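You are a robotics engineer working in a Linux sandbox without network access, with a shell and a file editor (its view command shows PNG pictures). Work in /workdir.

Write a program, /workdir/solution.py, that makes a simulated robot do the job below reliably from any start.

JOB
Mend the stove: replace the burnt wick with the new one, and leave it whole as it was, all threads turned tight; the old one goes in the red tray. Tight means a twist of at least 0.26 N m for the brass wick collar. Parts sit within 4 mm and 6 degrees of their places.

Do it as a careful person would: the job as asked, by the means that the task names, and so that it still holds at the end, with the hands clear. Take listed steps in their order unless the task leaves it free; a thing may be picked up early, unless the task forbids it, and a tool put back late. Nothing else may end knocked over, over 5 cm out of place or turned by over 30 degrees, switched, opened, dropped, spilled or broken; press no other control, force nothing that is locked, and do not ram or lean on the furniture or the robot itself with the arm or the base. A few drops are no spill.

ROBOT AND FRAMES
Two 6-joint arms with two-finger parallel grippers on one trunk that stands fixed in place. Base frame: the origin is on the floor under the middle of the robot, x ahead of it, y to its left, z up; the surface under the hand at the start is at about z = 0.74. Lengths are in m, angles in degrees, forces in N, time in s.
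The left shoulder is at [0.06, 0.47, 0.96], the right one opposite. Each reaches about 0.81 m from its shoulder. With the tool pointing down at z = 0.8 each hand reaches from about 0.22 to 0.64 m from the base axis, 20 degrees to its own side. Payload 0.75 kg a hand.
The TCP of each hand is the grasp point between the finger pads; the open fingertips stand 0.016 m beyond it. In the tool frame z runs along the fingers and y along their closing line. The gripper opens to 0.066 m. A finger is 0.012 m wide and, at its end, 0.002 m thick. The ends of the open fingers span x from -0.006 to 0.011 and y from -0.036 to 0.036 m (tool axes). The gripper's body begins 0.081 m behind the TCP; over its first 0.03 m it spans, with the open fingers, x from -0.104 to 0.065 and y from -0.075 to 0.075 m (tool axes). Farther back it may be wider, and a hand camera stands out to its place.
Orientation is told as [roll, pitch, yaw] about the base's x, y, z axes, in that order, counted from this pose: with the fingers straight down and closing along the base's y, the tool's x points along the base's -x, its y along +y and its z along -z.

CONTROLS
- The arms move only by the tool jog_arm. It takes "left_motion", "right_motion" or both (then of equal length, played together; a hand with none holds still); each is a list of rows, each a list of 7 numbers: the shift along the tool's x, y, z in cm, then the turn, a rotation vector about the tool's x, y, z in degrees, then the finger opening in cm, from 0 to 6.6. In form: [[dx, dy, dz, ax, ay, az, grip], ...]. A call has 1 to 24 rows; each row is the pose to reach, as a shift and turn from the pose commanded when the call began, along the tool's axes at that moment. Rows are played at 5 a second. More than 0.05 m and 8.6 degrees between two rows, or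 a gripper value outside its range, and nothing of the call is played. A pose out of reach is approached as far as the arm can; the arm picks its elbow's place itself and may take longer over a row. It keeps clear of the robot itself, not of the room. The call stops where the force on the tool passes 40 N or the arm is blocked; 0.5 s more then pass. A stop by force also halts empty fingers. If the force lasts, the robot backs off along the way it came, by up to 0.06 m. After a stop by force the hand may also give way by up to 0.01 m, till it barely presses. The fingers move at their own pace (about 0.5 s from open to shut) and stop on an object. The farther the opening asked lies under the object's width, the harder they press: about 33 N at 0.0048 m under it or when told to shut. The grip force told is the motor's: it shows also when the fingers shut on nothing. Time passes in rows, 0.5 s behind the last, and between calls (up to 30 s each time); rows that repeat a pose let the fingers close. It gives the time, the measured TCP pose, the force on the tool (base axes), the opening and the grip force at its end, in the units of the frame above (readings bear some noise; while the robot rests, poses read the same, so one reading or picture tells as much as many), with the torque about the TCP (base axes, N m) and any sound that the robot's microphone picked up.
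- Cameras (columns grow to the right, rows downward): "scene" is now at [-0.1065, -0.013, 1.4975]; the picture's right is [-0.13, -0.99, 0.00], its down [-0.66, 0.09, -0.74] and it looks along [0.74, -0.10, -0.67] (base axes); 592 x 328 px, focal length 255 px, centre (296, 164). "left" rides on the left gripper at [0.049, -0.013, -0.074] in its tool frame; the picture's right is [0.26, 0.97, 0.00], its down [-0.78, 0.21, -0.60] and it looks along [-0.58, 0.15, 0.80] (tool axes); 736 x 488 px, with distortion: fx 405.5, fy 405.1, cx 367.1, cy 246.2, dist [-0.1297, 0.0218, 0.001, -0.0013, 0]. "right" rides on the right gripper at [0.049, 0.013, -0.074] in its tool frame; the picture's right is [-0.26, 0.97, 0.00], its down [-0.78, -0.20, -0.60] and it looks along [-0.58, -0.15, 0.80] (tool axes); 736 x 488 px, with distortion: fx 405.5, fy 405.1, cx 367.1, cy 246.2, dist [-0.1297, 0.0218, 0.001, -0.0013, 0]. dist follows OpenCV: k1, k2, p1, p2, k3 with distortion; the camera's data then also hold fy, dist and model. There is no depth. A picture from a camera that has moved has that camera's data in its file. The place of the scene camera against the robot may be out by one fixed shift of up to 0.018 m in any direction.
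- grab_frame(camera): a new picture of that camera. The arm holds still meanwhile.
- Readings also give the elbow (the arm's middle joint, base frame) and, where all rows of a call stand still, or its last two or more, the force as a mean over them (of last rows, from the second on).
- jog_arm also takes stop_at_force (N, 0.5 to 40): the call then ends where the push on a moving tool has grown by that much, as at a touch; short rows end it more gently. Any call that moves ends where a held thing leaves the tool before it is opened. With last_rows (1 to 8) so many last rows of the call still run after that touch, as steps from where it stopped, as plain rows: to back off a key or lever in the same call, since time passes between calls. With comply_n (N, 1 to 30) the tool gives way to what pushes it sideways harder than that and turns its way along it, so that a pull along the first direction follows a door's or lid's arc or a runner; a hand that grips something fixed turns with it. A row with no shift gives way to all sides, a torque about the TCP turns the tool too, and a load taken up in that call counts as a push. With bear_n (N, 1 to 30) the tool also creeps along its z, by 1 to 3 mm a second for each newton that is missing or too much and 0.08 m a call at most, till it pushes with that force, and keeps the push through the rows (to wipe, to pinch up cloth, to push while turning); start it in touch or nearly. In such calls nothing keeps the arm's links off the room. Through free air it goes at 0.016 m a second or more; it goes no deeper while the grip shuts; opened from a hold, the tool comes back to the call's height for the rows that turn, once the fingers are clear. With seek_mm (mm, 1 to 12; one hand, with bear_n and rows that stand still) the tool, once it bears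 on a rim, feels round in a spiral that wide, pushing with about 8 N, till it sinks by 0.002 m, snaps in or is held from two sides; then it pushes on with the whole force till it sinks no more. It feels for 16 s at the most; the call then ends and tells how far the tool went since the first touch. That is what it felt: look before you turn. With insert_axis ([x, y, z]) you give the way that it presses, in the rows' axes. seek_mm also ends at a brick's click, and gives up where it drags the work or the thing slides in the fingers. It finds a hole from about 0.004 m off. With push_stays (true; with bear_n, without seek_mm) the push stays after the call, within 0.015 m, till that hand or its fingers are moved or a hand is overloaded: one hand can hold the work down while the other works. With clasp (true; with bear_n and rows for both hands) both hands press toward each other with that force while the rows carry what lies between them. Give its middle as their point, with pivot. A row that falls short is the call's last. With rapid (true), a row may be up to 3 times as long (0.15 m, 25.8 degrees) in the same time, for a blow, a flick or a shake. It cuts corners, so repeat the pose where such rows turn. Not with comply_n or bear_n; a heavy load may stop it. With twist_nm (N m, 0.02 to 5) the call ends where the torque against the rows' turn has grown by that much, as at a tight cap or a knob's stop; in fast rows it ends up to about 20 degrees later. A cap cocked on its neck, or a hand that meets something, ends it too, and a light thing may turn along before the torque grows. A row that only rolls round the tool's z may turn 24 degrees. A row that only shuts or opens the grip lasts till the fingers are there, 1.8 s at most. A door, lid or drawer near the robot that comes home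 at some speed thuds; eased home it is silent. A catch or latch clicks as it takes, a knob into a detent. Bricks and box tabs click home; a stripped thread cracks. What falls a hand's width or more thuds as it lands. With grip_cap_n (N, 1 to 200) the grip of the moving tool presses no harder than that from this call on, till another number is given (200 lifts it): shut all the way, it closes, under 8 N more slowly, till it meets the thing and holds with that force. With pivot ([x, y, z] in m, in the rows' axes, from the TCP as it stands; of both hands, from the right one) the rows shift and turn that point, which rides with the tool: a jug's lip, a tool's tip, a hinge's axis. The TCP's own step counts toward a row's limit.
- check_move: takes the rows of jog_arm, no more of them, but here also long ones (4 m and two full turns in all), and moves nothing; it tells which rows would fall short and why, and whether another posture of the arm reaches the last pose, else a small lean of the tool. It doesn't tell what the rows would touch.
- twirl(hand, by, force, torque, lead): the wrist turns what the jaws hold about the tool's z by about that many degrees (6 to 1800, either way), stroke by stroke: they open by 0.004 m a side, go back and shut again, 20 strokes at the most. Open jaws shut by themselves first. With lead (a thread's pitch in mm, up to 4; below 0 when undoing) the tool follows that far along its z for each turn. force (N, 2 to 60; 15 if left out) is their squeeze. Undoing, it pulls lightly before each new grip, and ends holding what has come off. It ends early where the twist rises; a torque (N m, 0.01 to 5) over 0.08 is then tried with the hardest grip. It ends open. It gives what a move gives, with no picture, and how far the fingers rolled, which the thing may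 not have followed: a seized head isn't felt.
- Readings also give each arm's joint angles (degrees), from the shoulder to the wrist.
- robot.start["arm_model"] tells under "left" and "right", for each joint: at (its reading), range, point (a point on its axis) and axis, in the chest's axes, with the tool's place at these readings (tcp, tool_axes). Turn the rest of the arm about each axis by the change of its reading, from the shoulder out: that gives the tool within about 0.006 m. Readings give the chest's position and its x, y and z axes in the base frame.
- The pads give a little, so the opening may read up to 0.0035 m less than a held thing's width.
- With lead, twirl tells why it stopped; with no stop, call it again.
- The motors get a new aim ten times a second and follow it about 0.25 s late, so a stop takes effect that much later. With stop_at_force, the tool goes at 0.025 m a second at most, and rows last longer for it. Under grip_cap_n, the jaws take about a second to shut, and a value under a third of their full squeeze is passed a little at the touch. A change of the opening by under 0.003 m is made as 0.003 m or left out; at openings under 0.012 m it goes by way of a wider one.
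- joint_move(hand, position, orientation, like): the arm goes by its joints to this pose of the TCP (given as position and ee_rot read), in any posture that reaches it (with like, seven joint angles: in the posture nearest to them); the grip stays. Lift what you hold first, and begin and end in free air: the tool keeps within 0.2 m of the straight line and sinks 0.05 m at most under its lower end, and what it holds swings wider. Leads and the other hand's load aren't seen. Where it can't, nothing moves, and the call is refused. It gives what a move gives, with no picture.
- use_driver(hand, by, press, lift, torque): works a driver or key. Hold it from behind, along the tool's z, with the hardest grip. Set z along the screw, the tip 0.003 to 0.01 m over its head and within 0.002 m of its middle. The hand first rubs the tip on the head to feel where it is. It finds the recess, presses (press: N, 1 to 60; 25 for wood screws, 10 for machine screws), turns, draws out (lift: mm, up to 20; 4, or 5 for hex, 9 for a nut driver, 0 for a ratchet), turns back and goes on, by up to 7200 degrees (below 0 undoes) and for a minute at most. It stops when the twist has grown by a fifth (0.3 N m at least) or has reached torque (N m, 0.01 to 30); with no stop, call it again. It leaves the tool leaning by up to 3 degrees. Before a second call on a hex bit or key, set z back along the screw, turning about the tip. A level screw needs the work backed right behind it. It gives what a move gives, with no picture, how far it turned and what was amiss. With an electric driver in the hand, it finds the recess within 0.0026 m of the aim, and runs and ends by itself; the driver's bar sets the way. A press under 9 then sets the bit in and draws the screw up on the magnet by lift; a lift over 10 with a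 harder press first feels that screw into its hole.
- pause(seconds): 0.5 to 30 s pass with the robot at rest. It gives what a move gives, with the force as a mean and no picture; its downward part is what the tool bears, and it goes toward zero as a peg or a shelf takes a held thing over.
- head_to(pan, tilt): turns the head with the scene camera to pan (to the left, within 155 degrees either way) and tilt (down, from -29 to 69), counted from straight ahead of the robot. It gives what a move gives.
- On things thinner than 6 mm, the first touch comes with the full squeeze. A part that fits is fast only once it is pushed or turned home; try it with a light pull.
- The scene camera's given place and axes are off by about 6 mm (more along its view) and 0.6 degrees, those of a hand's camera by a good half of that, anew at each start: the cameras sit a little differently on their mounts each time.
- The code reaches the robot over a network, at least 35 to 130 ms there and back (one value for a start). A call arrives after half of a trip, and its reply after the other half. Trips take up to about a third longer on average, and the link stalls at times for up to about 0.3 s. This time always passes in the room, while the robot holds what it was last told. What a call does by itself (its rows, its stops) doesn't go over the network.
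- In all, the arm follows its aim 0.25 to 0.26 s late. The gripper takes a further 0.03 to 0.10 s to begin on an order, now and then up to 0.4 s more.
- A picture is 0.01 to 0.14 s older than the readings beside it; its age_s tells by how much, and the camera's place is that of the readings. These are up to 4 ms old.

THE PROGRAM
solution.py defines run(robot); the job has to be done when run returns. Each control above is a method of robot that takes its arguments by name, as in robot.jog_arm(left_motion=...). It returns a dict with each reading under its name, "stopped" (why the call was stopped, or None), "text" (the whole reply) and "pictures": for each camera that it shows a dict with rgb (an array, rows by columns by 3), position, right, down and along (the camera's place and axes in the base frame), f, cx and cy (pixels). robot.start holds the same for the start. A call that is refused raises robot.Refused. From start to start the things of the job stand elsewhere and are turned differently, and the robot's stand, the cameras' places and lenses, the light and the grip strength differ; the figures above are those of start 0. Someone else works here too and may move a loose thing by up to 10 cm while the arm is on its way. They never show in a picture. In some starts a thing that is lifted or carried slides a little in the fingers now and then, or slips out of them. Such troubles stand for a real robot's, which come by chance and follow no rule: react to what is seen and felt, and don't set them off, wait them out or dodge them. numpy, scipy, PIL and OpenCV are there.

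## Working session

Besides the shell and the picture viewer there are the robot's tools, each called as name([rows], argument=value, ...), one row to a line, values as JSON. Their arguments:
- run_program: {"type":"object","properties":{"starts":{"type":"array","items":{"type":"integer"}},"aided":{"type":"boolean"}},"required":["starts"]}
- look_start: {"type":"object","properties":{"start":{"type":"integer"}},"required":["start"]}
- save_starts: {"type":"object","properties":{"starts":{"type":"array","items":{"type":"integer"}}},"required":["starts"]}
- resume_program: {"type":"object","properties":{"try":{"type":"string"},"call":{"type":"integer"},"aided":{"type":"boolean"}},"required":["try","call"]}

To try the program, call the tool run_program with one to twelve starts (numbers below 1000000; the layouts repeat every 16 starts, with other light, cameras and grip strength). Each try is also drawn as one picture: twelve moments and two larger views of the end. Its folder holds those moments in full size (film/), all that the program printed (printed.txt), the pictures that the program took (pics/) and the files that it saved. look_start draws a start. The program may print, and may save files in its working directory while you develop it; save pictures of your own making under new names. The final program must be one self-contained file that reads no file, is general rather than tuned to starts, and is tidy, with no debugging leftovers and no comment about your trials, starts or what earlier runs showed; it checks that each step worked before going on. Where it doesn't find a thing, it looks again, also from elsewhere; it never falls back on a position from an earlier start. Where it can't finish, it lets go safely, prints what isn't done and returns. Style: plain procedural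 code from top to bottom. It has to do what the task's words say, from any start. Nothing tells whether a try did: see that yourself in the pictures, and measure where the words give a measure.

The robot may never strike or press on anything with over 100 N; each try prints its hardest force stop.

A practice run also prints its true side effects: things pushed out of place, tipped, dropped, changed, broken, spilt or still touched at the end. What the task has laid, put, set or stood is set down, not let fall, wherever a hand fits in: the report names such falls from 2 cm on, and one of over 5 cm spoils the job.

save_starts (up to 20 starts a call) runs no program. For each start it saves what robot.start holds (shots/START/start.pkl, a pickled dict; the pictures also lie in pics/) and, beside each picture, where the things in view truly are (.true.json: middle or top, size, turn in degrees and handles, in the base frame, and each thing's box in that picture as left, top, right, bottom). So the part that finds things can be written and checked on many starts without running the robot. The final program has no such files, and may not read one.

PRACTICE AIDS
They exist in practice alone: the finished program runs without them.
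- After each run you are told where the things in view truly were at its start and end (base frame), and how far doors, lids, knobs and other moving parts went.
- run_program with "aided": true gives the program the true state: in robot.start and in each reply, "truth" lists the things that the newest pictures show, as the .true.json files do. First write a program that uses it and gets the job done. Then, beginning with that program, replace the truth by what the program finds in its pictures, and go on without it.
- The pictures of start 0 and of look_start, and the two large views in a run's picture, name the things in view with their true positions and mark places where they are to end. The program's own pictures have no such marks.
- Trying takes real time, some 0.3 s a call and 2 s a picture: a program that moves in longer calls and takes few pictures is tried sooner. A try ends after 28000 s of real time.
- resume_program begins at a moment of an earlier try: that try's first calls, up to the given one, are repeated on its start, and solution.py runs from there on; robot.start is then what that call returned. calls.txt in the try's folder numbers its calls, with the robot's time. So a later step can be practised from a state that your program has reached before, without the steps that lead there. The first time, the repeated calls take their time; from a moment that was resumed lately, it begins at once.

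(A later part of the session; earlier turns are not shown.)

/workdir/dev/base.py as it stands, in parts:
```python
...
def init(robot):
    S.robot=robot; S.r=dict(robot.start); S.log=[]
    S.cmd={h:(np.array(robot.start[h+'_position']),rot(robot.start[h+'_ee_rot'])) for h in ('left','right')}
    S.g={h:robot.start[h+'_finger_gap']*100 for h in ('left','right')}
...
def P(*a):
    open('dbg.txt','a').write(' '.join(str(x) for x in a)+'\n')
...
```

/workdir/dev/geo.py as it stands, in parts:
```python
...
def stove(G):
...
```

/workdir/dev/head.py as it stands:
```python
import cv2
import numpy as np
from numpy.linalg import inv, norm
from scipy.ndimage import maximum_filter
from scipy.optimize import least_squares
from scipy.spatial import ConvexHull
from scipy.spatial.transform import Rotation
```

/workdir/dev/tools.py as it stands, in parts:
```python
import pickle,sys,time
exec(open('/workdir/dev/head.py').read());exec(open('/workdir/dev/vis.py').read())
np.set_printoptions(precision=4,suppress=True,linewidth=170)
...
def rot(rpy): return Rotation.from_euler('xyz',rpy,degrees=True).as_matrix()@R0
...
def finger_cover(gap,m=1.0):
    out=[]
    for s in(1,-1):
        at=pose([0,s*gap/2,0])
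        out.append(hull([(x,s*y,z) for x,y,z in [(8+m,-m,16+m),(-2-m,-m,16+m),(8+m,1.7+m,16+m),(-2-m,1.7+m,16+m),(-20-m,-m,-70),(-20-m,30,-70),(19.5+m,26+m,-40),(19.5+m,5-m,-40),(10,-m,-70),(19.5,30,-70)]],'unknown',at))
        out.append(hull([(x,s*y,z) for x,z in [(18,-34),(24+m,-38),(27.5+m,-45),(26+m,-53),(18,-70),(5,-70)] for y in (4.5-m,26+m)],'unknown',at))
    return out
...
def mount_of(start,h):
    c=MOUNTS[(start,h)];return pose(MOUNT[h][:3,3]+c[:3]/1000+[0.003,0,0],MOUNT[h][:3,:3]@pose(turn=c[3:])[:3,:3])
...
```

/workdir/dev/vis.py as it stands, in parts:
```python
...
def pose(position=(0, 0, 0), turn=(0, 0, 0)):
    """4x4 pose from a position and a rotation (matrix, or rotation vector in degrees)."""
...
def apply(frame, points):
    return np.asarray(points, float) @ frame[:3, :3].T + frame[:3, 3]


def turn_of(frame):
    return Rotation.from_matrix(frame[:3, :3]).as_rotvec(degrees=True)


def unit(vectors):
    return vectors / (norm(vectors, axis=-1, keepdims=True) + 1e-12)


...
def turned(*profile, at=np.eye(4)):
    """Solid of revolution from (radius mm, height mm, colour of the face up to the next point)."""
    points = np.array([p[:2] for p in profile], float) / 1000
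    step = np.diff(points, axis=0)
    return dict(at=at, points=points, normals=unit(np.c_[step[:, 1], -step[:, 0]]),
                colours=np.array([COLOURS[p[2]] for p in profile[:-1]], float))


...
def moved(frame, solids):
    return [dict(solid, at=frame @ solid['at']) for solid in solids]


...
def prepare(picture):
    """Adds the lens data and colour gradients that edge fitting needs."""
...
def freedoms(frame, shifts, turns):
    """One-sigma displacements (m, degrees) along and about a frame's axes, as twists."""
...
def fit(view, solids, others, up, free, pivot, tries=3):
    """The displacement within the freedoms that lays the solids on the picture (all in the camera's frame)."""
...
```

View /workdir/pics/m.png

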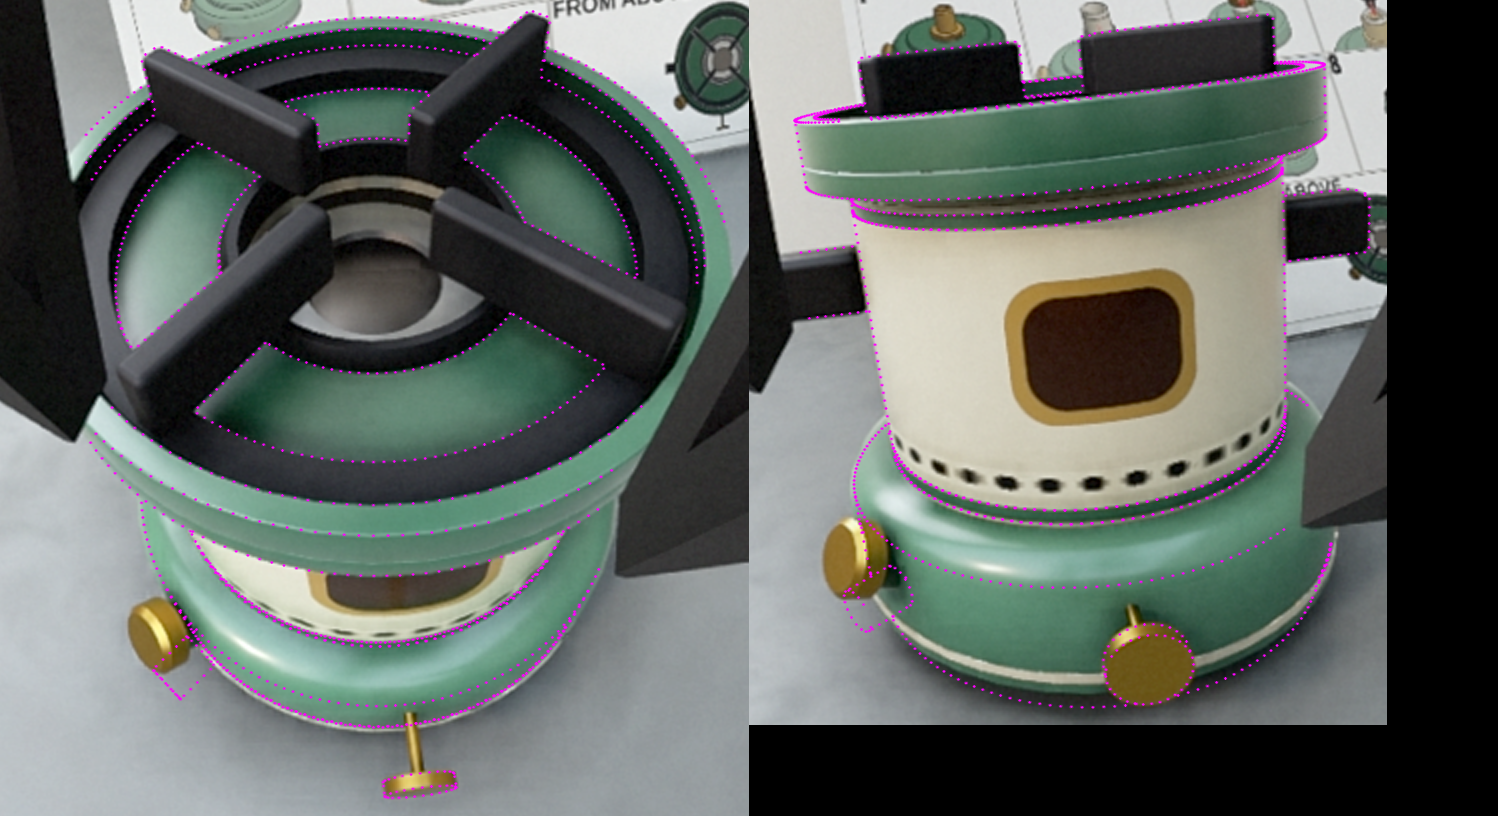

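```bash
cd /workdir; cat > dev/kin.py <<'EOF'
# ---------------------------------------------------------------- arm model

def arm_chain(start, hand):
    """The six joints' axes and the tool's pose at one set of joint angles, in the base frame."""
    model = start['arm_model'][hand]
    chest = pose(start['chest position'], Rotation.from_matrix(np.transpose(start['chest axes'])).as_matrix())
    real = [k for k, axis in enumerate(model['axis']) if norm(axis) > 0.5]
    tool = pose(model['tcp'], Rotation.from_matrix(np.transpose(model['tool_axes'])).as_matrix())
    return dict(real=real, at=np.array(model['at'])[real], range=np.array(model['range'])[real],
                points=apply(chest, np.array(model['point'])[real]),
                axes=unit(np.array(model['axis'])[real]) @ chest[:3, :3].T, tool=chest @ tool)


def forward(chain, angles):
    """The tool's pose at these joint angles, with each joint's point and axis there."""
    turns = Rotation.from_rotvec(chain['axes'] * (angles - chain['at'])[:, None], degrees=True).as_matrix()
    frame, points, axes = np.eye(4), [], []
    for point, axis, turn in zip(chain['points'], chain['axes'], turns):
        points.append(apply(frame, point))
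        axes.append(frame[:3, :3] @ axis)
        frame = frame @ pose(point - turn @ point, turn)
    return frame @ chain['tool'], np.array(points), np.array(axes)


def gap_between(frame, goal):
    """Shift (m) and turn (degrees) that take frame to goal, in the base's axes."""
    return goal[:3, 3] - frame[:3, 3], turn_of(goal @ inv(frame))


def inverse(chain, goal, angles):
    """Joint angles near the given ones that put the tool at goal; None if there are none."""
    angles = np.array(angles, float)
    for _ in range(60):
        tool, points, axes = forward(chain, angles)
        shift, turn = gap_between(tool, goal)
        if norm(shift) < 2e-5 and norm(turn) < 0.01:
            return angles
        slopes = np.c_[np.cross(axes, tool[:3, 3] - points), 0.2 * axes].T
        step = np.degrees(np.linalg.solve(slopes.T @ slopes + 1e-6 * np.eye(6),
                                          slopes.T @ np.r_[shift, 0.2 * np.radians(turn)]))
        angles += step * min(1, 15 / np.abs(step).max())
        angles[2] = max(angles[2], STRAIGHT_ELBOW)
    return None
EOF
sed -i "s#exec(open('/workdir/dev/vis.py').read())#exec(open('/workdir/dev/vis.py').read());exec(open('/workdir/dev/kin.py').read());STRAIGHT_ELBOW=13.#" dev/tools.py
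cat > dev/t3.py <<'EOF'
exec(open('dev/tools.py').read());exec(open('dev/geo.py').read())
G=pickle.load(open('dev/g1.pkl','rb'))[0];G.update(tz0=11,tz1=14,fz=46,fr=11)
M=stove(G);M=M[1:2]+M[3:]+[turned((80,8,'green'),(85,11,'cream'),(85,14,'green'),(85,46,'green'),(73,54,'green'),(0,56))]
out={}
for st,y in [(1,.25),(2,.25),(5,.3),(7,.25)]:
    L=pickle.load(open(f'runs/005_start{st}/log.pkl','rb'));S0=pickle.load(open(f'shots/{st}/start.pkl','rb'));ch=arm_chain(S0,'left');mt=mount_of(st,'left')
    L=[dict(pic=S0['pictures']['left'],read=S0)]+L[4:13]
    for l in L:
        v=prepare(l['pic']);W=pose([0.55,y,0.74]);q=np.array(l['read']['left_joint angles'])[ch['real']];T=pose(l['read']['left_position'],rot(l['read']['left_ee_rot']))
        O=inv(T@mt)@W;oth=moved(inv(mt),finger_cover(0.066))
        r=fit(v,moved(O,M),oth,O[:3,2],freedoms(np.eye(4),0.008,3),O[:3,3]);Tt=W@inv(r['motion']@O)@inv(mt)
        qt=inverse(ch,Tt,q);s,t=gap_between(T,Tt);s2,t2=gap_between(forward(ch,q)[0],T)
        print(st,round(r['share'],2),q,'err',(s*1000).round(1),t.round(1),'dq',(qt-q).round(1) if qt is not None else None,'fk',round(norm(s2)*1000,1),round(norm(t2),1))
        out.setdefault(st,[]).append((q,T,Tt,r['share']))
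pickle.dump(out,open('dev/k1.pkl','wb'))
EOF
time python3 dev/t3.py
```

```text
1 0.76 [ 36.1 -10.9  84.6   0.  107.3  36. ] err [-4.5 -2.3  4.6] [-1.6 -0.2  2. ] dq [ 0.  -0.9  0.   1.2 -0.2  2.4] fk 0.3 0.1
1 0.75 [25.6 12.  82.3  0.1 88.  -9.1] err [-1.6 -1.1  1.6] [-1.6 -0.6  2.4] dq [-0.4 -1.   1.1  1.3 -1.2  1.8] fk 0.1 0.1
1 0.74 [ 29.7  -2.4 109.5  -8.4  61.3  -8.8] err [-2.6 -1.3  2.4] [-2.1 -0.4  2.4] dq [-0.3 -1.2  0.9  1.3 -0.9  2. ] fk 0.4 0.0
1 0.71 [  9.2   6.5 101.1  13.5  66.1 -55.3] err [0.2 1.5 2.2] [-1.4 -0.5  2.6] dq [-0.7 -0.9  0.9  1.3 -1.   1.2] fk 0.3 0.1
1 0.74 [ 16.3  14.7  78.9  -4.6  84.1 -64.9] err [-0.7  0.2  1.5] [-1.6 -0.8  2.1] dq [-0.6 -1.   1.   1.3 -1.3  1.5] fk 0.4 0.1
1 0.73 [28.4 23.  67.7  6.  93.9 26.7] err [-1.5 -2.1  2.2] [-1.5 -0.3  2.5] dq [-0.2 -1.1  1.2  1.3 -1.3  2.2] fk 0.6 0.1
1 0.74 [39.9 12.2 87.5 -6.2 75.9 42.1] err [-3.  -2.6  2.4] [-2.1 -0.1  2.4] dq [-0.1 -1.1  1.   1.3 -1.2  2.2] fk 0.5 0.1
1 0.74 [ 25.   24.3  70.5  -4.2  92.  -25.5] err [-1.9 -1.3  0.5] [-1.5 -0.8  2.4] dq [-0.3 -1.1  1.5  1.3 -1.6  2.2] fk 0.3 0.1
1 0.74 [ 13.8 -10.8 118.5   9.   56.3 -38.7] err [-1.3  1.1  3.6] [-1.8 -0.4  2.5] dq [-0.7 -1.2  0.8  1.4 -0.7  1.4] fk 0.2 0.1
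1 0.74 [ 21.3  13.9  89.1   0.3  74.2 -29.5] err [-1.1 -0.5  1.6] [-1.6 -0.6  2.6] dq [-0.4 -1.   1.2  1.2 -1.4  1.9] fk 0.3 0.0
2 0.77 [ 11.5 -10.3  93.2  -0.1  98.2  11.4] err [ 1.4 -0.5  4.2] [ 0.4  0.6 -2.6] dq [ 0.3  0.8 -1.6 -0.3  1.5 -2.4] fk 0.4 0.1
2 0.77 [25.4 11.9 82.6 -0.4 87.5 -9. ] err [-1.   0.6  1.1] [-0.  -0.  -2.7] dq [ 0.  -0.4  0.2 -0.1 -0.  -2.7] fk 0.4 0.1
2 0.73 [ 29.8  -2.1 109.4  -8.9  61.4  -8.2] err [-1.4  0.9  0.8] [ 0.6 -0.  -2.7] dq [ 0.  -0.4  0.3  0.   0.  -2.7] fk 0.2 0.0
2 0.72 [  9.7   6.3 100.9  12.8  65.7 -54.5] err [-0.7  1.3  1. ] [ 0.3 -0.7 -2.7] dq [-0.1 -0.3  0.2 -0.   0.  -2.9] fk 0.5 0.1
2 0.76 [ 16.8  14.7  78.4  -5.   84.5 -64.6] err [-0.6  0.6  1.1] [ 0.1  0.  -2.6] dq [-0.1 -0.3  0.3 -0.  -0.1 -2.7] fk 0.6 0.1
2 0.75 [28.4 23.3 67.1  5.5 93.9 26.7] err [-0.7 -0.1  1.2] [-0.2 -0.2 -2.7] dq [ 0.  -0.2  0.1 -0.1  0.1 -2.6] fk 0.4 0.0
2 0.78 [40.  12.4 88.  -6.7 75.4 42.2] err [-1.3  0.2  1.3] [ 0.3  0.1 -2.7] dq [ 0.1 -0.3  0.1  0.1  0.2 -2.7] fk 0.2 0.1
2 0.73 [ 25.1  23.9  70.9  -4.6  91.5 -25.2] err [-0.6  0.3  0.7] [-0.2  0.2 -2.7] dq [ 0.  -0.3  0.4 -0.1 -0.2 -2.7] fk 0.2 0.0
2 0.73 [ 13.9 -10.7 118.7   8.5  56.  -38.6] err [-1.2  1.7  1.1] [ 0.7 -0.6 -2.6] dq [-0.1 -0.5  0.3 -0.1  0.2 -3. ] fk 0.8 0.1
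2 0.73 [ 21.2  13.5  89.6  -0.1  74.  -29.3] err [-0.6  1.   0.6] [ 0.1 -0.2 -2.8] dq [-0.1 -0.3  0.3  0.  -0.2 -2.9] fk 0.3 0.1
5 0.75 [ 30.7 -13.4  97.6   0.   96.8  30.7] err [-3.9 -6.3  3.3] [-2.9 -2.9 -2.1] dq [ 0.8 -2.6  1.9  1.  -3.2 -1.3] fk 0.7 0.1
5 0.75 [ 18.8   8.3  87.2  -0.3  86.6 -15.7] err [-1.8 -4.3  1.2] [-2.2 -3.7 -1.9] dq [ 0.3 -2.8  3.6  0.9 -4.9 -1.7] fk 0.5 0.1
5 0.73 [ 21.8  -6.2 113.8  -6.7  60.  -17. ] err [-3.4 -4.8  4.5] [-1.9 -3.6 -2.1] dq [ 0.4 -2.9  2.9  0.7 -4.2 -1.4] fk 0.5 0.1
5 0.7 [  2.    5.7 102.2  14.4  67.3 -63. ] err [-0.4  2.2  2.8] [-0.4 -4.6 -0.6] dq [-0.6 -2.8  3.5  1.  -4.9 -2.8] fk 0.8 0.1
5 0.73 [ 10.   12.3  82.1  -4.   82.9 -71.4] err [-0.7 -1.3  1.7] [-1.6 -3.9 -2.3] dq [-0.4 -3.   4.   1.  -5.4 -2.4] fk 0.6 0.1
5 0.73 [22.8 18.6 74.3  5.3 92.  20.9] err [-1.6 -5.4  1. ] [-2.5 -3.7 -1.5] dq [ 0.3 -2.9  4.   0.9 -5.4 -1.7] fk 0.3 0.1
5 0.75 [33.7  6.3 95.6 -5.7 72.7 36.2] err [-4.2 -8.1  3.7] [-2.7 -2.8 -2. ] dq [ 0.8 -2.5  2.7  0.8 -4.2 -1.1] fk 0.4 0.1
5 0.74 [ 19.6  20.2  76.9  -5.   89.  -30.4] err [-1.9 -4.3 -0.3] [-2.4 -3.5 -2.2] dq [ 0.2 -3.1  4.4  0.9 -5.7 -1.6] fk 0.3 0.0
5 0.74 [  3.7 -12.4 120.4  12.2  57.4 -50. ] err [-1.6  1.8  5.3] [-0.1 -4.5 -0.8] dq [-0.4 -3.1  2.8  0.8 -3.8 -2.4] fk 0.5 0.0
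5 0.72 [ 14.8  10.4  94.2   0.6  72.3 -36.1] err [-1.5 -3.   2.1] [-1.6 -4.  -1.7] dq [ 0.  -2.8  3.7  0.8 -5.1 -1.9] fk 0.6 0.1
7 0.73 [13.  -2.8 93.9  0.  90.2 13. ] err [-0.3  0.2  2.1] [ 1.2 -1.   0.7] dq [ 0.9 -0.6  0.2 -1.4 -0.4  1.6] fk 0.5 0.1
7 0.74 [25.  11.5 82.9 -0.2 87.5 -9.3] err [-0.3 -0.2  0.5] [ 0.5 -1.4  0.6] dq [ 0.6 -0.8  0.9 -1.1 -1.1  1.2] fk 0.4 0.1
7 0.75 [ 29.6  -2.4 109.7  -9.2  61.2  -8.1] err [-1.4 -0.4  1.7] [ 0.1 -1.3  0.2] dq [ 0.6 -0.8  0.9 -1.1 -1.   1.3] fk 0.2 0.1
7 0.69 [  9.3   6.3 100.8  13.   65.9 -54.7] err [-0.8  1.6  0.3] [ 0.7 -1.   0.6] dq [ 0.3 -0.8  1.  -0.9 -1.2  0.9] fk 0.3 0.1
7 0.72 [ 16.7  14.7  78.5  -4.8  84.4 -64.6] err [0.3 0.6 1.1] [ 0.4 -1.3  0.4] dq [ 0.3 -0.7  0.9 -0.9 -1.2  0.9] fk 0.4 0.0
7 0.74 [28.  23.  67.5  5.6 94.  26.5] err [-0.2 -1.2  0.6] [ 0.7 -1.2  0.8] dq [ 0.6 -0.6  0.7 -1.1 -1.   1.3] fk 0.3 0.1
7 0.77 [39.5 12.1 88.  -6.6 75.6 41.9] err [-1.1 -1.7  1.2] [ 0.1 -1.3  0.5] dq [ 0.7 -0.6  0.6 -1.1 -0.9  1.5] fk 0.5 0.1
7 0.72 [ 25.4  23.8  71.1  -4.8  91.3 -24.9] err [-0.  -0.5  0.6] [ 0.6 -1.5  0.6] dq [ 0.5 -0.8  1.1 -1.  -1.3  1.3] fk 0.3 0.1
7 0.72 [ 14.2 -10.7 118.8   8.6  55.4 -38.3] err [-1.6  1.8  1.2] [ 0.5 -1.   0.4] dq [ 0.4 -0.9  0.9 -1.1 -0.9  1. ] fk 1.0 0.1
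7 0.72 [ 21.2  13.5  89.7   0.1  73.8 -29.5] err [-0.5 -0.1  0.5] [ 0.4 -1.3  0.5] dq [ 0.5 -0.7  1.  -1.1 -1.3  1.2] fk 0.4 0.1
real	0m14.378s
user	0m14.433s
sys	0m0.279s
```

```bash
cd /workdir; cat > dev/t4.py <<'EOF'
exec(open('dev/tools.py').read())
out=pickle.load(open('dev/k1.pkl','rb'))
for st,rows in out.items():
    S0=pickle.load(open(f'shots/{st}/start.pkl','rb'));ch=arm_chain(S0,'left')
    qs=[inverse(ch,T,q) for q,T,Tt,s in rows]
    for mode in (0,1):
        def res(x,raw=False):
            r=[]
            for q,(q0,T,Tt,s) in zip(qs,rows):
                F=forward(ch,q+x[:6])[0]@pose(x[6:9]/1000*mode,x[9:12]*mode);F[2,3]+=x[12]/1000*mode;a,b=gap_between(F,Tt);r.append(np.r_[a*1000,b*(1 if raw else 3)])
            return np.array(r) if raw else np.r_[np.ravel(r),x[6:]/[1,1,1,.3,.3,.3,3]]
        s=least_squares(res,np.zeros(13));R=res(s.x,True);print(st,mode,s.x.round(2),'rms',R.std(0).round(2),'max',abs(R).max(0).round(1))
EOF
python3 dev/t4.py
```

```text
1 0 [-0.37 -0.93  0.87  1.27 -1.04  1.87  0.    0.    0.    0.    0.    0.    0.  ] rms [0.77 1.33 1.74 0.07 0.05 0.13] max [2.1 2.4 4.2 0.2 0.2 0.2]
1 1 [-0.31 -0.51  0.48  1.22 -1.01  1.94  2.25 -0.11 -0.69  0.03 -0.09 -0.    0.46] rms [0.5  0.56 1.46 0.09 0.07 0.12] max [1.5 1.1 3.2 0.2 0.2 0.2]
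2 0 [-0.   -0.15 -0.03 -0.07  0.2  -2.71  0.    0.    0.    0.    0.    0.    0.  ] rms [0.88 0.7  1.08 0.15 0.19 0.06] max [2.3 1.4 3.3 0.4 0.5 0.1]
2 1 [-0.03  0.19  0.3   0.01 -0.35 -2.76  0.86 -0.25 -0.76 -0.13 -0.08  0.    3.4 ] rms [0.55 0.3  0.87 0.15 0.18 0.1 ] max [1.4 0.7 2.5 0.3 0.5 0.2]
5 0 [ 0.12 -2.67  3.14  0.96 -4.56 -1.91  0.    0.    0.    0.    0.    0.    0.  ] rms [0.68 2.6  3.08 0.08 0.12 0.08] max [2.2 4.5 6.4 0.2 0.3 0.2]
5 1 [ 0.07 -1.86  2.74  1.05 -4.76 -2.    3.42 -1.48 -1.01 -0.23 -0.15 -0.    2.69] rms [0.78 1.08 2.6  0.15 0.08 0.12] max [1.9 1.8 4.5 0.3 0.2 0.2]
7 0 [ 0.51 -0.69  0.8  -1.05 -1.03  1.23  0.    0.    0.    0.    0.    0.    0.  ] rms [0.41 0.88 0.9  0.15 0.09 0.06] max [0.9 1.5 2.1 0.4 0.2 0.1]
7 1 [ 0.46 -0.32  0.77 -0.95 -1.24  1.16  1.19 -0.33 -0.7  -0.15 -0.12  0.    1.95] rms [0.22 0.35 0.69 0.11 0.06 0.08] max [0.4 0.8 1.6 0.3 0.1 0.1]
```

```bash
cd /workdir; cat > dev/t4.py <<'EOF'
exec(open('dev/tools.py').read())
out=pickle.load(open('dev/k1.pkl','rb'))
for st,rows in out.items():
    S0=pickle.load(open(f'shots/{st}/start.pkl','rb'));ch=arm_chain(S0,'left')
    qs=[inverse(ch,T,q) for q,T,Tt,s in rows]
    for mode in (0,1):
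        def res(x,raw=False):
            r=[]
            for q,(q0,T,Tt,s) in zip(qs,rows):
                F=forward(ch,q+x[:6])[0]@pose(x[6:9]/1000*mode,x[9:12]*mode);F[:3,3]+=x[12:]/1000;a,b=gap_between(F,Tt);r.append(np.r_[a*1000,b*(1 if raw else 3)])
            return np.array(r) if raw else np.r_[np.ravel(r),x[6:]/[2,2,2,.5,.5,.5,50,50,50]]
        s=least_squares(res,np.zeros(15));R=res(s.x,True);print(st,mode,s.x.round(2),'rms',R.std(0).round(2),'max',abs(R).max(0).round(1))
EOF
python3 dev/t4.py
```

```text
1 0 [-0.35  0.54 -0.8   1.24 -0.91  1.91  0.   -0.   -0.    0.    0.    0.   -7.34  3.36  1.55] rms [0.61 0.45 0.8  0.06 0.05 0.12] max [1.1 1.  1.7 0.2 0.1 0.2]
1 1 [-0.28  0.46 -0.89  1.18 -0.76  1.99  0.92 -0.24 -1.61  0.08  0.02 -0.   -6.12  3.16 -0.93] rms [0.48 0.29 0.71 0.05 0.06 0.1 ] max [0.8 0.5 1.8 0.1 0.1 0.2]
2 0 [ 0.12  0.45  0.26 -0.06 -0.69 -2.59 -0.   -0.    0.   -0.    0.   -0.   -1.91  1.76  5.77] rms [0.34 0.5  0.87 0.15 0.2  0.11] max [0.6 1.3 2.2 0.4 0.5 0.2]
2 1 [ 0.24  0.43  0.07  0.05 -0.39 -2.5   0.66 -0.79 -0.85 -0.18 -0.06  0.   -0.26  2.92  3.91] rms [0.3  0.37 0.77 0.15 0.17 0.11] max [0.5 0.9 2.1 0.3 0.5 0.2]
5 0 [ -0.18   0.17  -0.13   0.89  -4.21  -2.17  -0.     0.    -0.     0.    -0.     0.   -15.87   2.57   1.72] rms [0.39 0.44 0.67 0.07 0.12 0.06] max [0.7 0.9 1.5 0.2 0.3 0.1]
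5 1 [ -0.02   0.13  -0.22   0.96  -4.06  -2.04   0.27  -0.81  -0.89  -0.11   0.01   0.   -14.55   4.12   0.18] rms [0.38 0.34 0.62 0.07 0.08 0.06] max [0.8 0.8 1.4 0.1 0.2 0.1]
7 0 [ 0.35  0.13  0.41 -1.05 -1.48  1.08  0.   -0.    0.   -0.    0.    0.   -4.05  0.46  3.8 ] rms [0.34 0.51 0.51 0.15 0.09 0.08] max [0.5 0.9 1.2 0.4 0.2 0.1]
7 1 [ 0.35  0.17  0.28 -0.94 -1.24  1.05  1.01 -0.21 -1.15 -0.17 -0.13  0.   -2.76  0.28  2.38] rms [0.23 0.25 0.41 0.11 0.05 0.08] max [0.4 0.5 1.1 0.3 0.1 0.1]
```

```bash
cd /workdir; cat > dev/e4.py <<'EOF'
STRAIGHT_ELBOW=13.
def run(robot):
    init(robot);h='left';ch=arm_chain(robot.start,h)
    r=robot.check_move(left_motion=[[0,0,1,0,0,0,6.6]]);P(r['text'])
    rec=[]
    def reading(r): return pose(r[h+'_position'],rot(r[h+'_ee_rot']))
    q0=np.array(robot.start[h+'_joint angles'])[ch['real']]
    A=pose([0.45,0.55,0.88],rot([0,0,0]))
    r=robot.joint_move(hand=h,position=[0.40,0.5,1.0],orientation=[0,0,0]);P(r['text'])
    r=robot.joint_move(hand=h,position=[0.45,0.55,0.88],orientation=[0,0,0]);P(r['text'])
    qc=inverse(ch,A,np.array(r[h+'_joint angles'])[ch['real']]);C=A
    def log(r,tag):
        q=inverse(ch,reading(r),qc);T,pts,ax=forward(ch,q)
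        tau=np.c_[np.cross(ax,T[:3,3]-pts),ax]@np.r_[r[h+'_force'],r[h+'_ft_torque']]
        P(tag,r['time_s'],'lag',(qc-q).round(2),'tau',tau.round(2));rec.append((tag,qc.copy(),q,tau,r[h+'_force'],r[h+'_ft_torque']))
    log(r,'jm')
    def step(dq,n=3,hold=2):
        nonlocal qc,C
        rows=[]
        for k in range(1,n+1):
            D=inv(C)@forward(ch,qc+np.array(dq)*k/n)[0];rows.append([*map(float,D[:3,3]*100),*map(float,turn_of(D)),6.6])
        r=robot.jog_arm(left_motion=rows+[rows[-1]]*hold);qc=qc+dq;C=forward(ch,qc)[0];return r
    for rep in range(2):
        for s in (1,-1):
            log(step(np.ones(6)*2.5*s),f'big{s}')
            log(robot.pause(seconds=1),'pause')
            for k in range(2): log(step(np.ones(6)*0.1*s,1),f'small{s}')
    log(robot.pause(seconds=5),'pause5')
    for k in range(8): log(step(np.ones(6)*0.2,1),'rev')
    for s in (-1,1):
        log(step(np.ones(6)*2.5*s,n=15),f'slow{s}')
    for s in (-1,1):
        log(step(np.ones(6)*2.5*s,n=1),f'fast{s}')
    for s in (-1,1):
        log(step(np.ones(6)*2.5*s,n=3,hold=0),f'nohold{s}')
    pickle.dump(rec,open('rec.pkl','wb'))
EOF
cat dev/head.py dev/base.py dev/vis.py dev/kin.py dev/e4.py > solution.py
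```

```text
(no output)
```

run_program(starts=[5,1])

```text
start 5: the program ran to its end; ended at 54 s after 34 calls; force stops 0; side effects: none; picture: runs/006_start5/film.png
truly, at the start (base frame, m): new wick middle [0.387, 0.225, 0.763], turned 14.0 degrees; flame spreader middle [0.55, 0.3, 0.86], turned -90.0 degrees; burner cone middle [0.55, 0.3, 0.844], turned -90.0 degrees; stove chimney middle [0.55, 0.3, 0.85], turned -90.0 degrees; stove top plate middle [0.55, 0.3, 0.902], turned -90.0 degrees; iron pan rest middle [0.55, 0.3, 0.913], turned -90.0 degrees; stove scrap top [0.547, 0.028, 0.744], turned 112.0 degrees; red tray middle [0.547, 0.028, 0.755], turned 112.0 degrees; paraffin stove tank middle [0.538, 0.301, 0.799], turned -90.0 degrees
truly, at the end (base frame, m): new wick middle [0.387, 0.225, 0.763], turned 14.0 degrees; flame spreader middle [0.55, 0.3, 0.86], turned -90.0 degrees; burner cone middle [0.55, 0.3, 0.844], turned -90.0 degrees; stove chimney middle [0.55, 0.3, 0.85], turned -90.0 degrees; stove top plate middle [0.55, 0.3, 0.902], turned -90.0 degrees; iron pan rest middle [0.55, 0.3, 0.913], turned -90.0 degrees; stove scrap top [0.547, 0.028, 0.744], turned 112.0 degrees; paraffin stove tank middle [0.538, 0.301, 0.799], turned -90.0 degrees; red tray middle [0.547, 0.028, 0.755], turned 112.0 degrees

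start 1: the program ran to its end; ended at 53 s after 34 calls; force stops 0; side effects: none; picture: runs/006_start1/film.png
truly, at the start (base frame, m): new wick middle [0.537, 0.062, 0.763], turned 105.0 degrees; flame spreader middle [0.55, 0.25, 0.86], turned -90.0 degrees; burner cone middle [0.55, 0.25, 0.844], turned -90.0 degrees; stove chimney middle [0.55, 0.25, 0.85], turned -90.0 degrees; stove top plate middle [0.55, 0.25, 0.902], turned -90.0 degrees; iron pan rest middle [0.55, 0.25, 0.913], turned -90.0 degrees; stove scrap top [0.359, -0.046, 0.744], turned -51.0 degrees; red tray middle [0.359, -0.046, 0.755], turned -51.0 degrees; paraffin stove tank middle [0.539, 0.251, 0.799], turned -90.0 degrees
truly, at the end (base frame, m): new wick middle [0.537, 0.062, 0.763], turned 105.0 degrees; flame spreader middle [0.55, 0.25, 0.86], turned -90.0 degrees; burner cone middle [0.55, 0.25, 0.844], turned -90.0 degrees; stove chimney middle [0.55, 0.25, 0.85], turned -90.0 degrees; stove top plate middle [0.55, 0.25, 0.902], turned -90.0 degrees; iron pan rest middle [0.55, 0.25, 0.913], turned -90.0 degrees; stove scrap top [0.359, -0.046, 0.744], turned -51.0 degrees; red tray middle [0.359, -0.046, 0.755], turned -51.0 degrees; paraffin stove tank middle [0.539, 0.251, 0.799], turned -90.0 degrees
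```

```bash
cd /workdir; head -8 runs/006_start5/dbg.txt; grep -v "^right\|^left\|^chest\|^head" runs/006_start5/dbg.txt | tail -n +2 | cut -c1-200; grep "^big\|^jm" runs/006_start1/dbg.txt
```

```text
every row is in reach
time_s: 1.6
left_position: [0.3991, 0.4979, 0.9986]
left_ee_rot: [0.1, 0.3, 0.1]
left_force: [0.2, -0.5, 1.3]
left_ft_torque: [-0.04, 0.05, 0.02]
left_finger_gap: 0.066
left_finger_force: 0.1
time_s: 1.6
time_s: 2.8
jm 2.8 lag [-0.39 -0.09 -0.3   0.11 -0.1  -0.55] tau [ 0.13 -0.19 -0.26  0.13 -0.05  0.07]
big1 4.4 lag [ 0.37 -0.07 -0.23  0.19  0.21  0.2 ] tau [ 0.09 -0.62 -0.6  -0.04 -0.13 -0.09]
pause 6.0 lag [ 0.35 -0.12 -0.24  0.2   0.17  0.18] tau [ 0.09 -0.62 -0.66  0.   -0.18 -0.04]
small1 7.2 lag [ 0.25 -0.32 -0.15  0.26 -0.03  0.08] tau [ 0.09 -0.18 -0.01  0.02  0.12 -0.03]
small1 8.4 lag [ 0.31 -0.42 -0.08 -0.04 -0.24  0.1 ] tau [ 0.08 -0.14  0.22  0.02  0.18 -0.02]
big-1 10.0 lag [-0.23 -1.7  -0.45 -0.1  -0.56 -0.1 ] tau [-0.06  1.01  0.58  0.07 -0.02  0.04]
pause 11.6 lag [-0.26 -1.58 -0.41  0.05 -0.4  -0.2 ] tau [ 0.2   0.48 -0.15  0.16 -0.28  0.03]
small-1 12.8 lag [-0.33 -1.54 -0.54  0.03 -0.39 -0.2 ] tau [ 0.11  0.18 -0.17  0.15 -0.13  0.05]
small-1 14.0 lag [-0.36 -1.66 -0.43  0.02 -0.55 -0.29] tau [ 0.21  1.23  0.76  0.17 -0.02  0.04]
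big1 15.6 lag [ 0.27 -0.17 -0.34  0.21  0.24  0.1 ] tau [-0.04 -0.12 -0.24 -0.06 -0.09 -0.04]
pause 17.2 lag [ 0.25 -0.16 -0.41  0.2   0.29  0.08] tau [-0.13 -0.52 -0.62 -0.18 -0.17 -0.11]
small1 18.5 lag [ 0.3  -0.3  -0.33  0.29  0.04  0.11] tau [-0.42 -0.38  0.04 -0.25  0.17 -0.04]
small1 19.7 lag [ 0.37 -0.31 -0.23 -0.12  0.2   0.13] tau [ 0.2  -0.39 -0.2   0.12  0.05  0.02]
big-1 21.3 lag [-0.12 -1.6  -0.72 -0.23 -0.32  0.08] tau [-0.01  0.89  0.74  0.08  0.15  0.09]
pause 22.9 lag [-0.09 -1.56 -0.69 -0.25 -0.29  0.12] tau [-0.07  0.75  0.53  0.03  0.05  0.06]
small-1 24.1 lag [-0.22 -1.55 -0.61 -0.19 -0.35  0.01] tau [-0.32  0.68  0.02 -0.05 -0.26  0.07]
small-1 25.3 lag [-0.18 -1.63 -0.66 -0.22 -0.3   0.01] tau [ 0.15  0.66  0.32  0.16 -0.09  0.07]
pause5 30.9 lag [-0.15 -1.45 -0.56 -0.08 -0.16 -0.02] tau [ 0.01  0.41 -0.08  0.06 -0.19  0.04]
rev 32.1 lag [ 0.09 -1.26 -0.29 -0.08 -0.14  0.32] tau [-0.21  0.39 -0.05 -0.1  -0.23  0.  ]
rev 33.4 lag [ 0.27 -1.04 -0.15  0.12 -0.    0.01] tau [ 0.15  0.21 -0.07 -0.08 -0.17 -0.1 ]
rev 34.6 lag [ 0.23 -0.84  0.13  0.26 -0.19 -0.02] tau [-0.02 -0.16  0.12 -0.12  0.12 -0.08]
rev 35.8 lag [ 0.36 -0.6  -0.16  0.03  0.18  0.03] tau [ 0.05 -0.02 -0.38  0.01 -0.19  0.01]
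rev 37.0 lag [ 0.34 -0.46  0.03  0.18  0.05  0.03] tau [-0.08 -0.4  -0.07 -0.13  0.11 -0.08]
rev 38.2 lag [ 0.48 -0.28 -0.22 -0.01  0.25  0.16] tau [-0.3  -0.2  -0.18 -0.2  -0.06 -0.04]
rev 39.4 lag [ 0.24 -0.42 -0.11  0.21  0.08 -0.  ] tau [-0.1  -0.72 -0.59 -0.07 -0.02 -0.02]
rev 40.6 lag [ 0.43 -0.28 -0.12 -0.1   0.08  0.22] tau [-0.49 -0.25 -0.07 -0.31  0.09 -0.07]
slow-1 44.6 lag [-0.4  -1.4  -0.89 -0.06  0.05 -0.34] tau [-0.25  0.49  0.03 -0.03 -0.14  0.05]
slow1 48.6 lag [ 0.52 -0.4  -0.07 -0.08  0.14  0.41] tau [-0.16 -0.14 -0.21 -0.13 -0.1  -0.01]
fast-1 49.8 lag [-0.39 -1.46 -0.92 -0.01 -0.05 -0.65] tau [-0.07  0.79  0.58  0.07  0.09  0.05]
fast1 51.0 lag [ 0.12 -0.22 -0.27  0.18  0.    0.18] tau [ 0.3  -0.57 -0.37  0.08  0.02 -0.03]
nohold-1 52.2 lag [-0.12 -1.68 -0.85 -0.05 -0.21 -0.16] tau [ 0.12  0.5  -0.06  0.16 -0.22  0.08]
nohold1 53.5 lag [ 0.57 -0.32 -0.08  0.04  0.18  0.6 ] tau [ 0.07 -1.04 -0.82 -0.01 -0.14 -0.04]
jm 2.8 lag [-0.27 -0.23 -0.02  0.02 -0.35 -0.28] tau [-0.19 -0.2  -0.36 -0.04 -0.14  0.05]
big1 4.4 lag [ 0.34 -0.15 -0.27  0.11  0.12  0.3 ] tau [-0.04 -0.56 -0.42 -0.14 -0.03 -0.1 ]
big-1 9.9 lag [-0.45 -1.43 -1.02 -0.01 -0.34 -0.66] tau [0.19 1.11 0.95 0.15 0.16 0.06]
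big1 15.4 lag [ 0.26 -0.15 -0.16  0.17  0.13  0.  ] tau [-0.32 -0.32 -0.64 -0.23 -0.33 -0.05]
big-1 20.9 lag [-0.13 -1.51 -1.03 -0.14  0.02  0.13] tau [0.14 1.   0.84 0.06 0.15 0.01]
```

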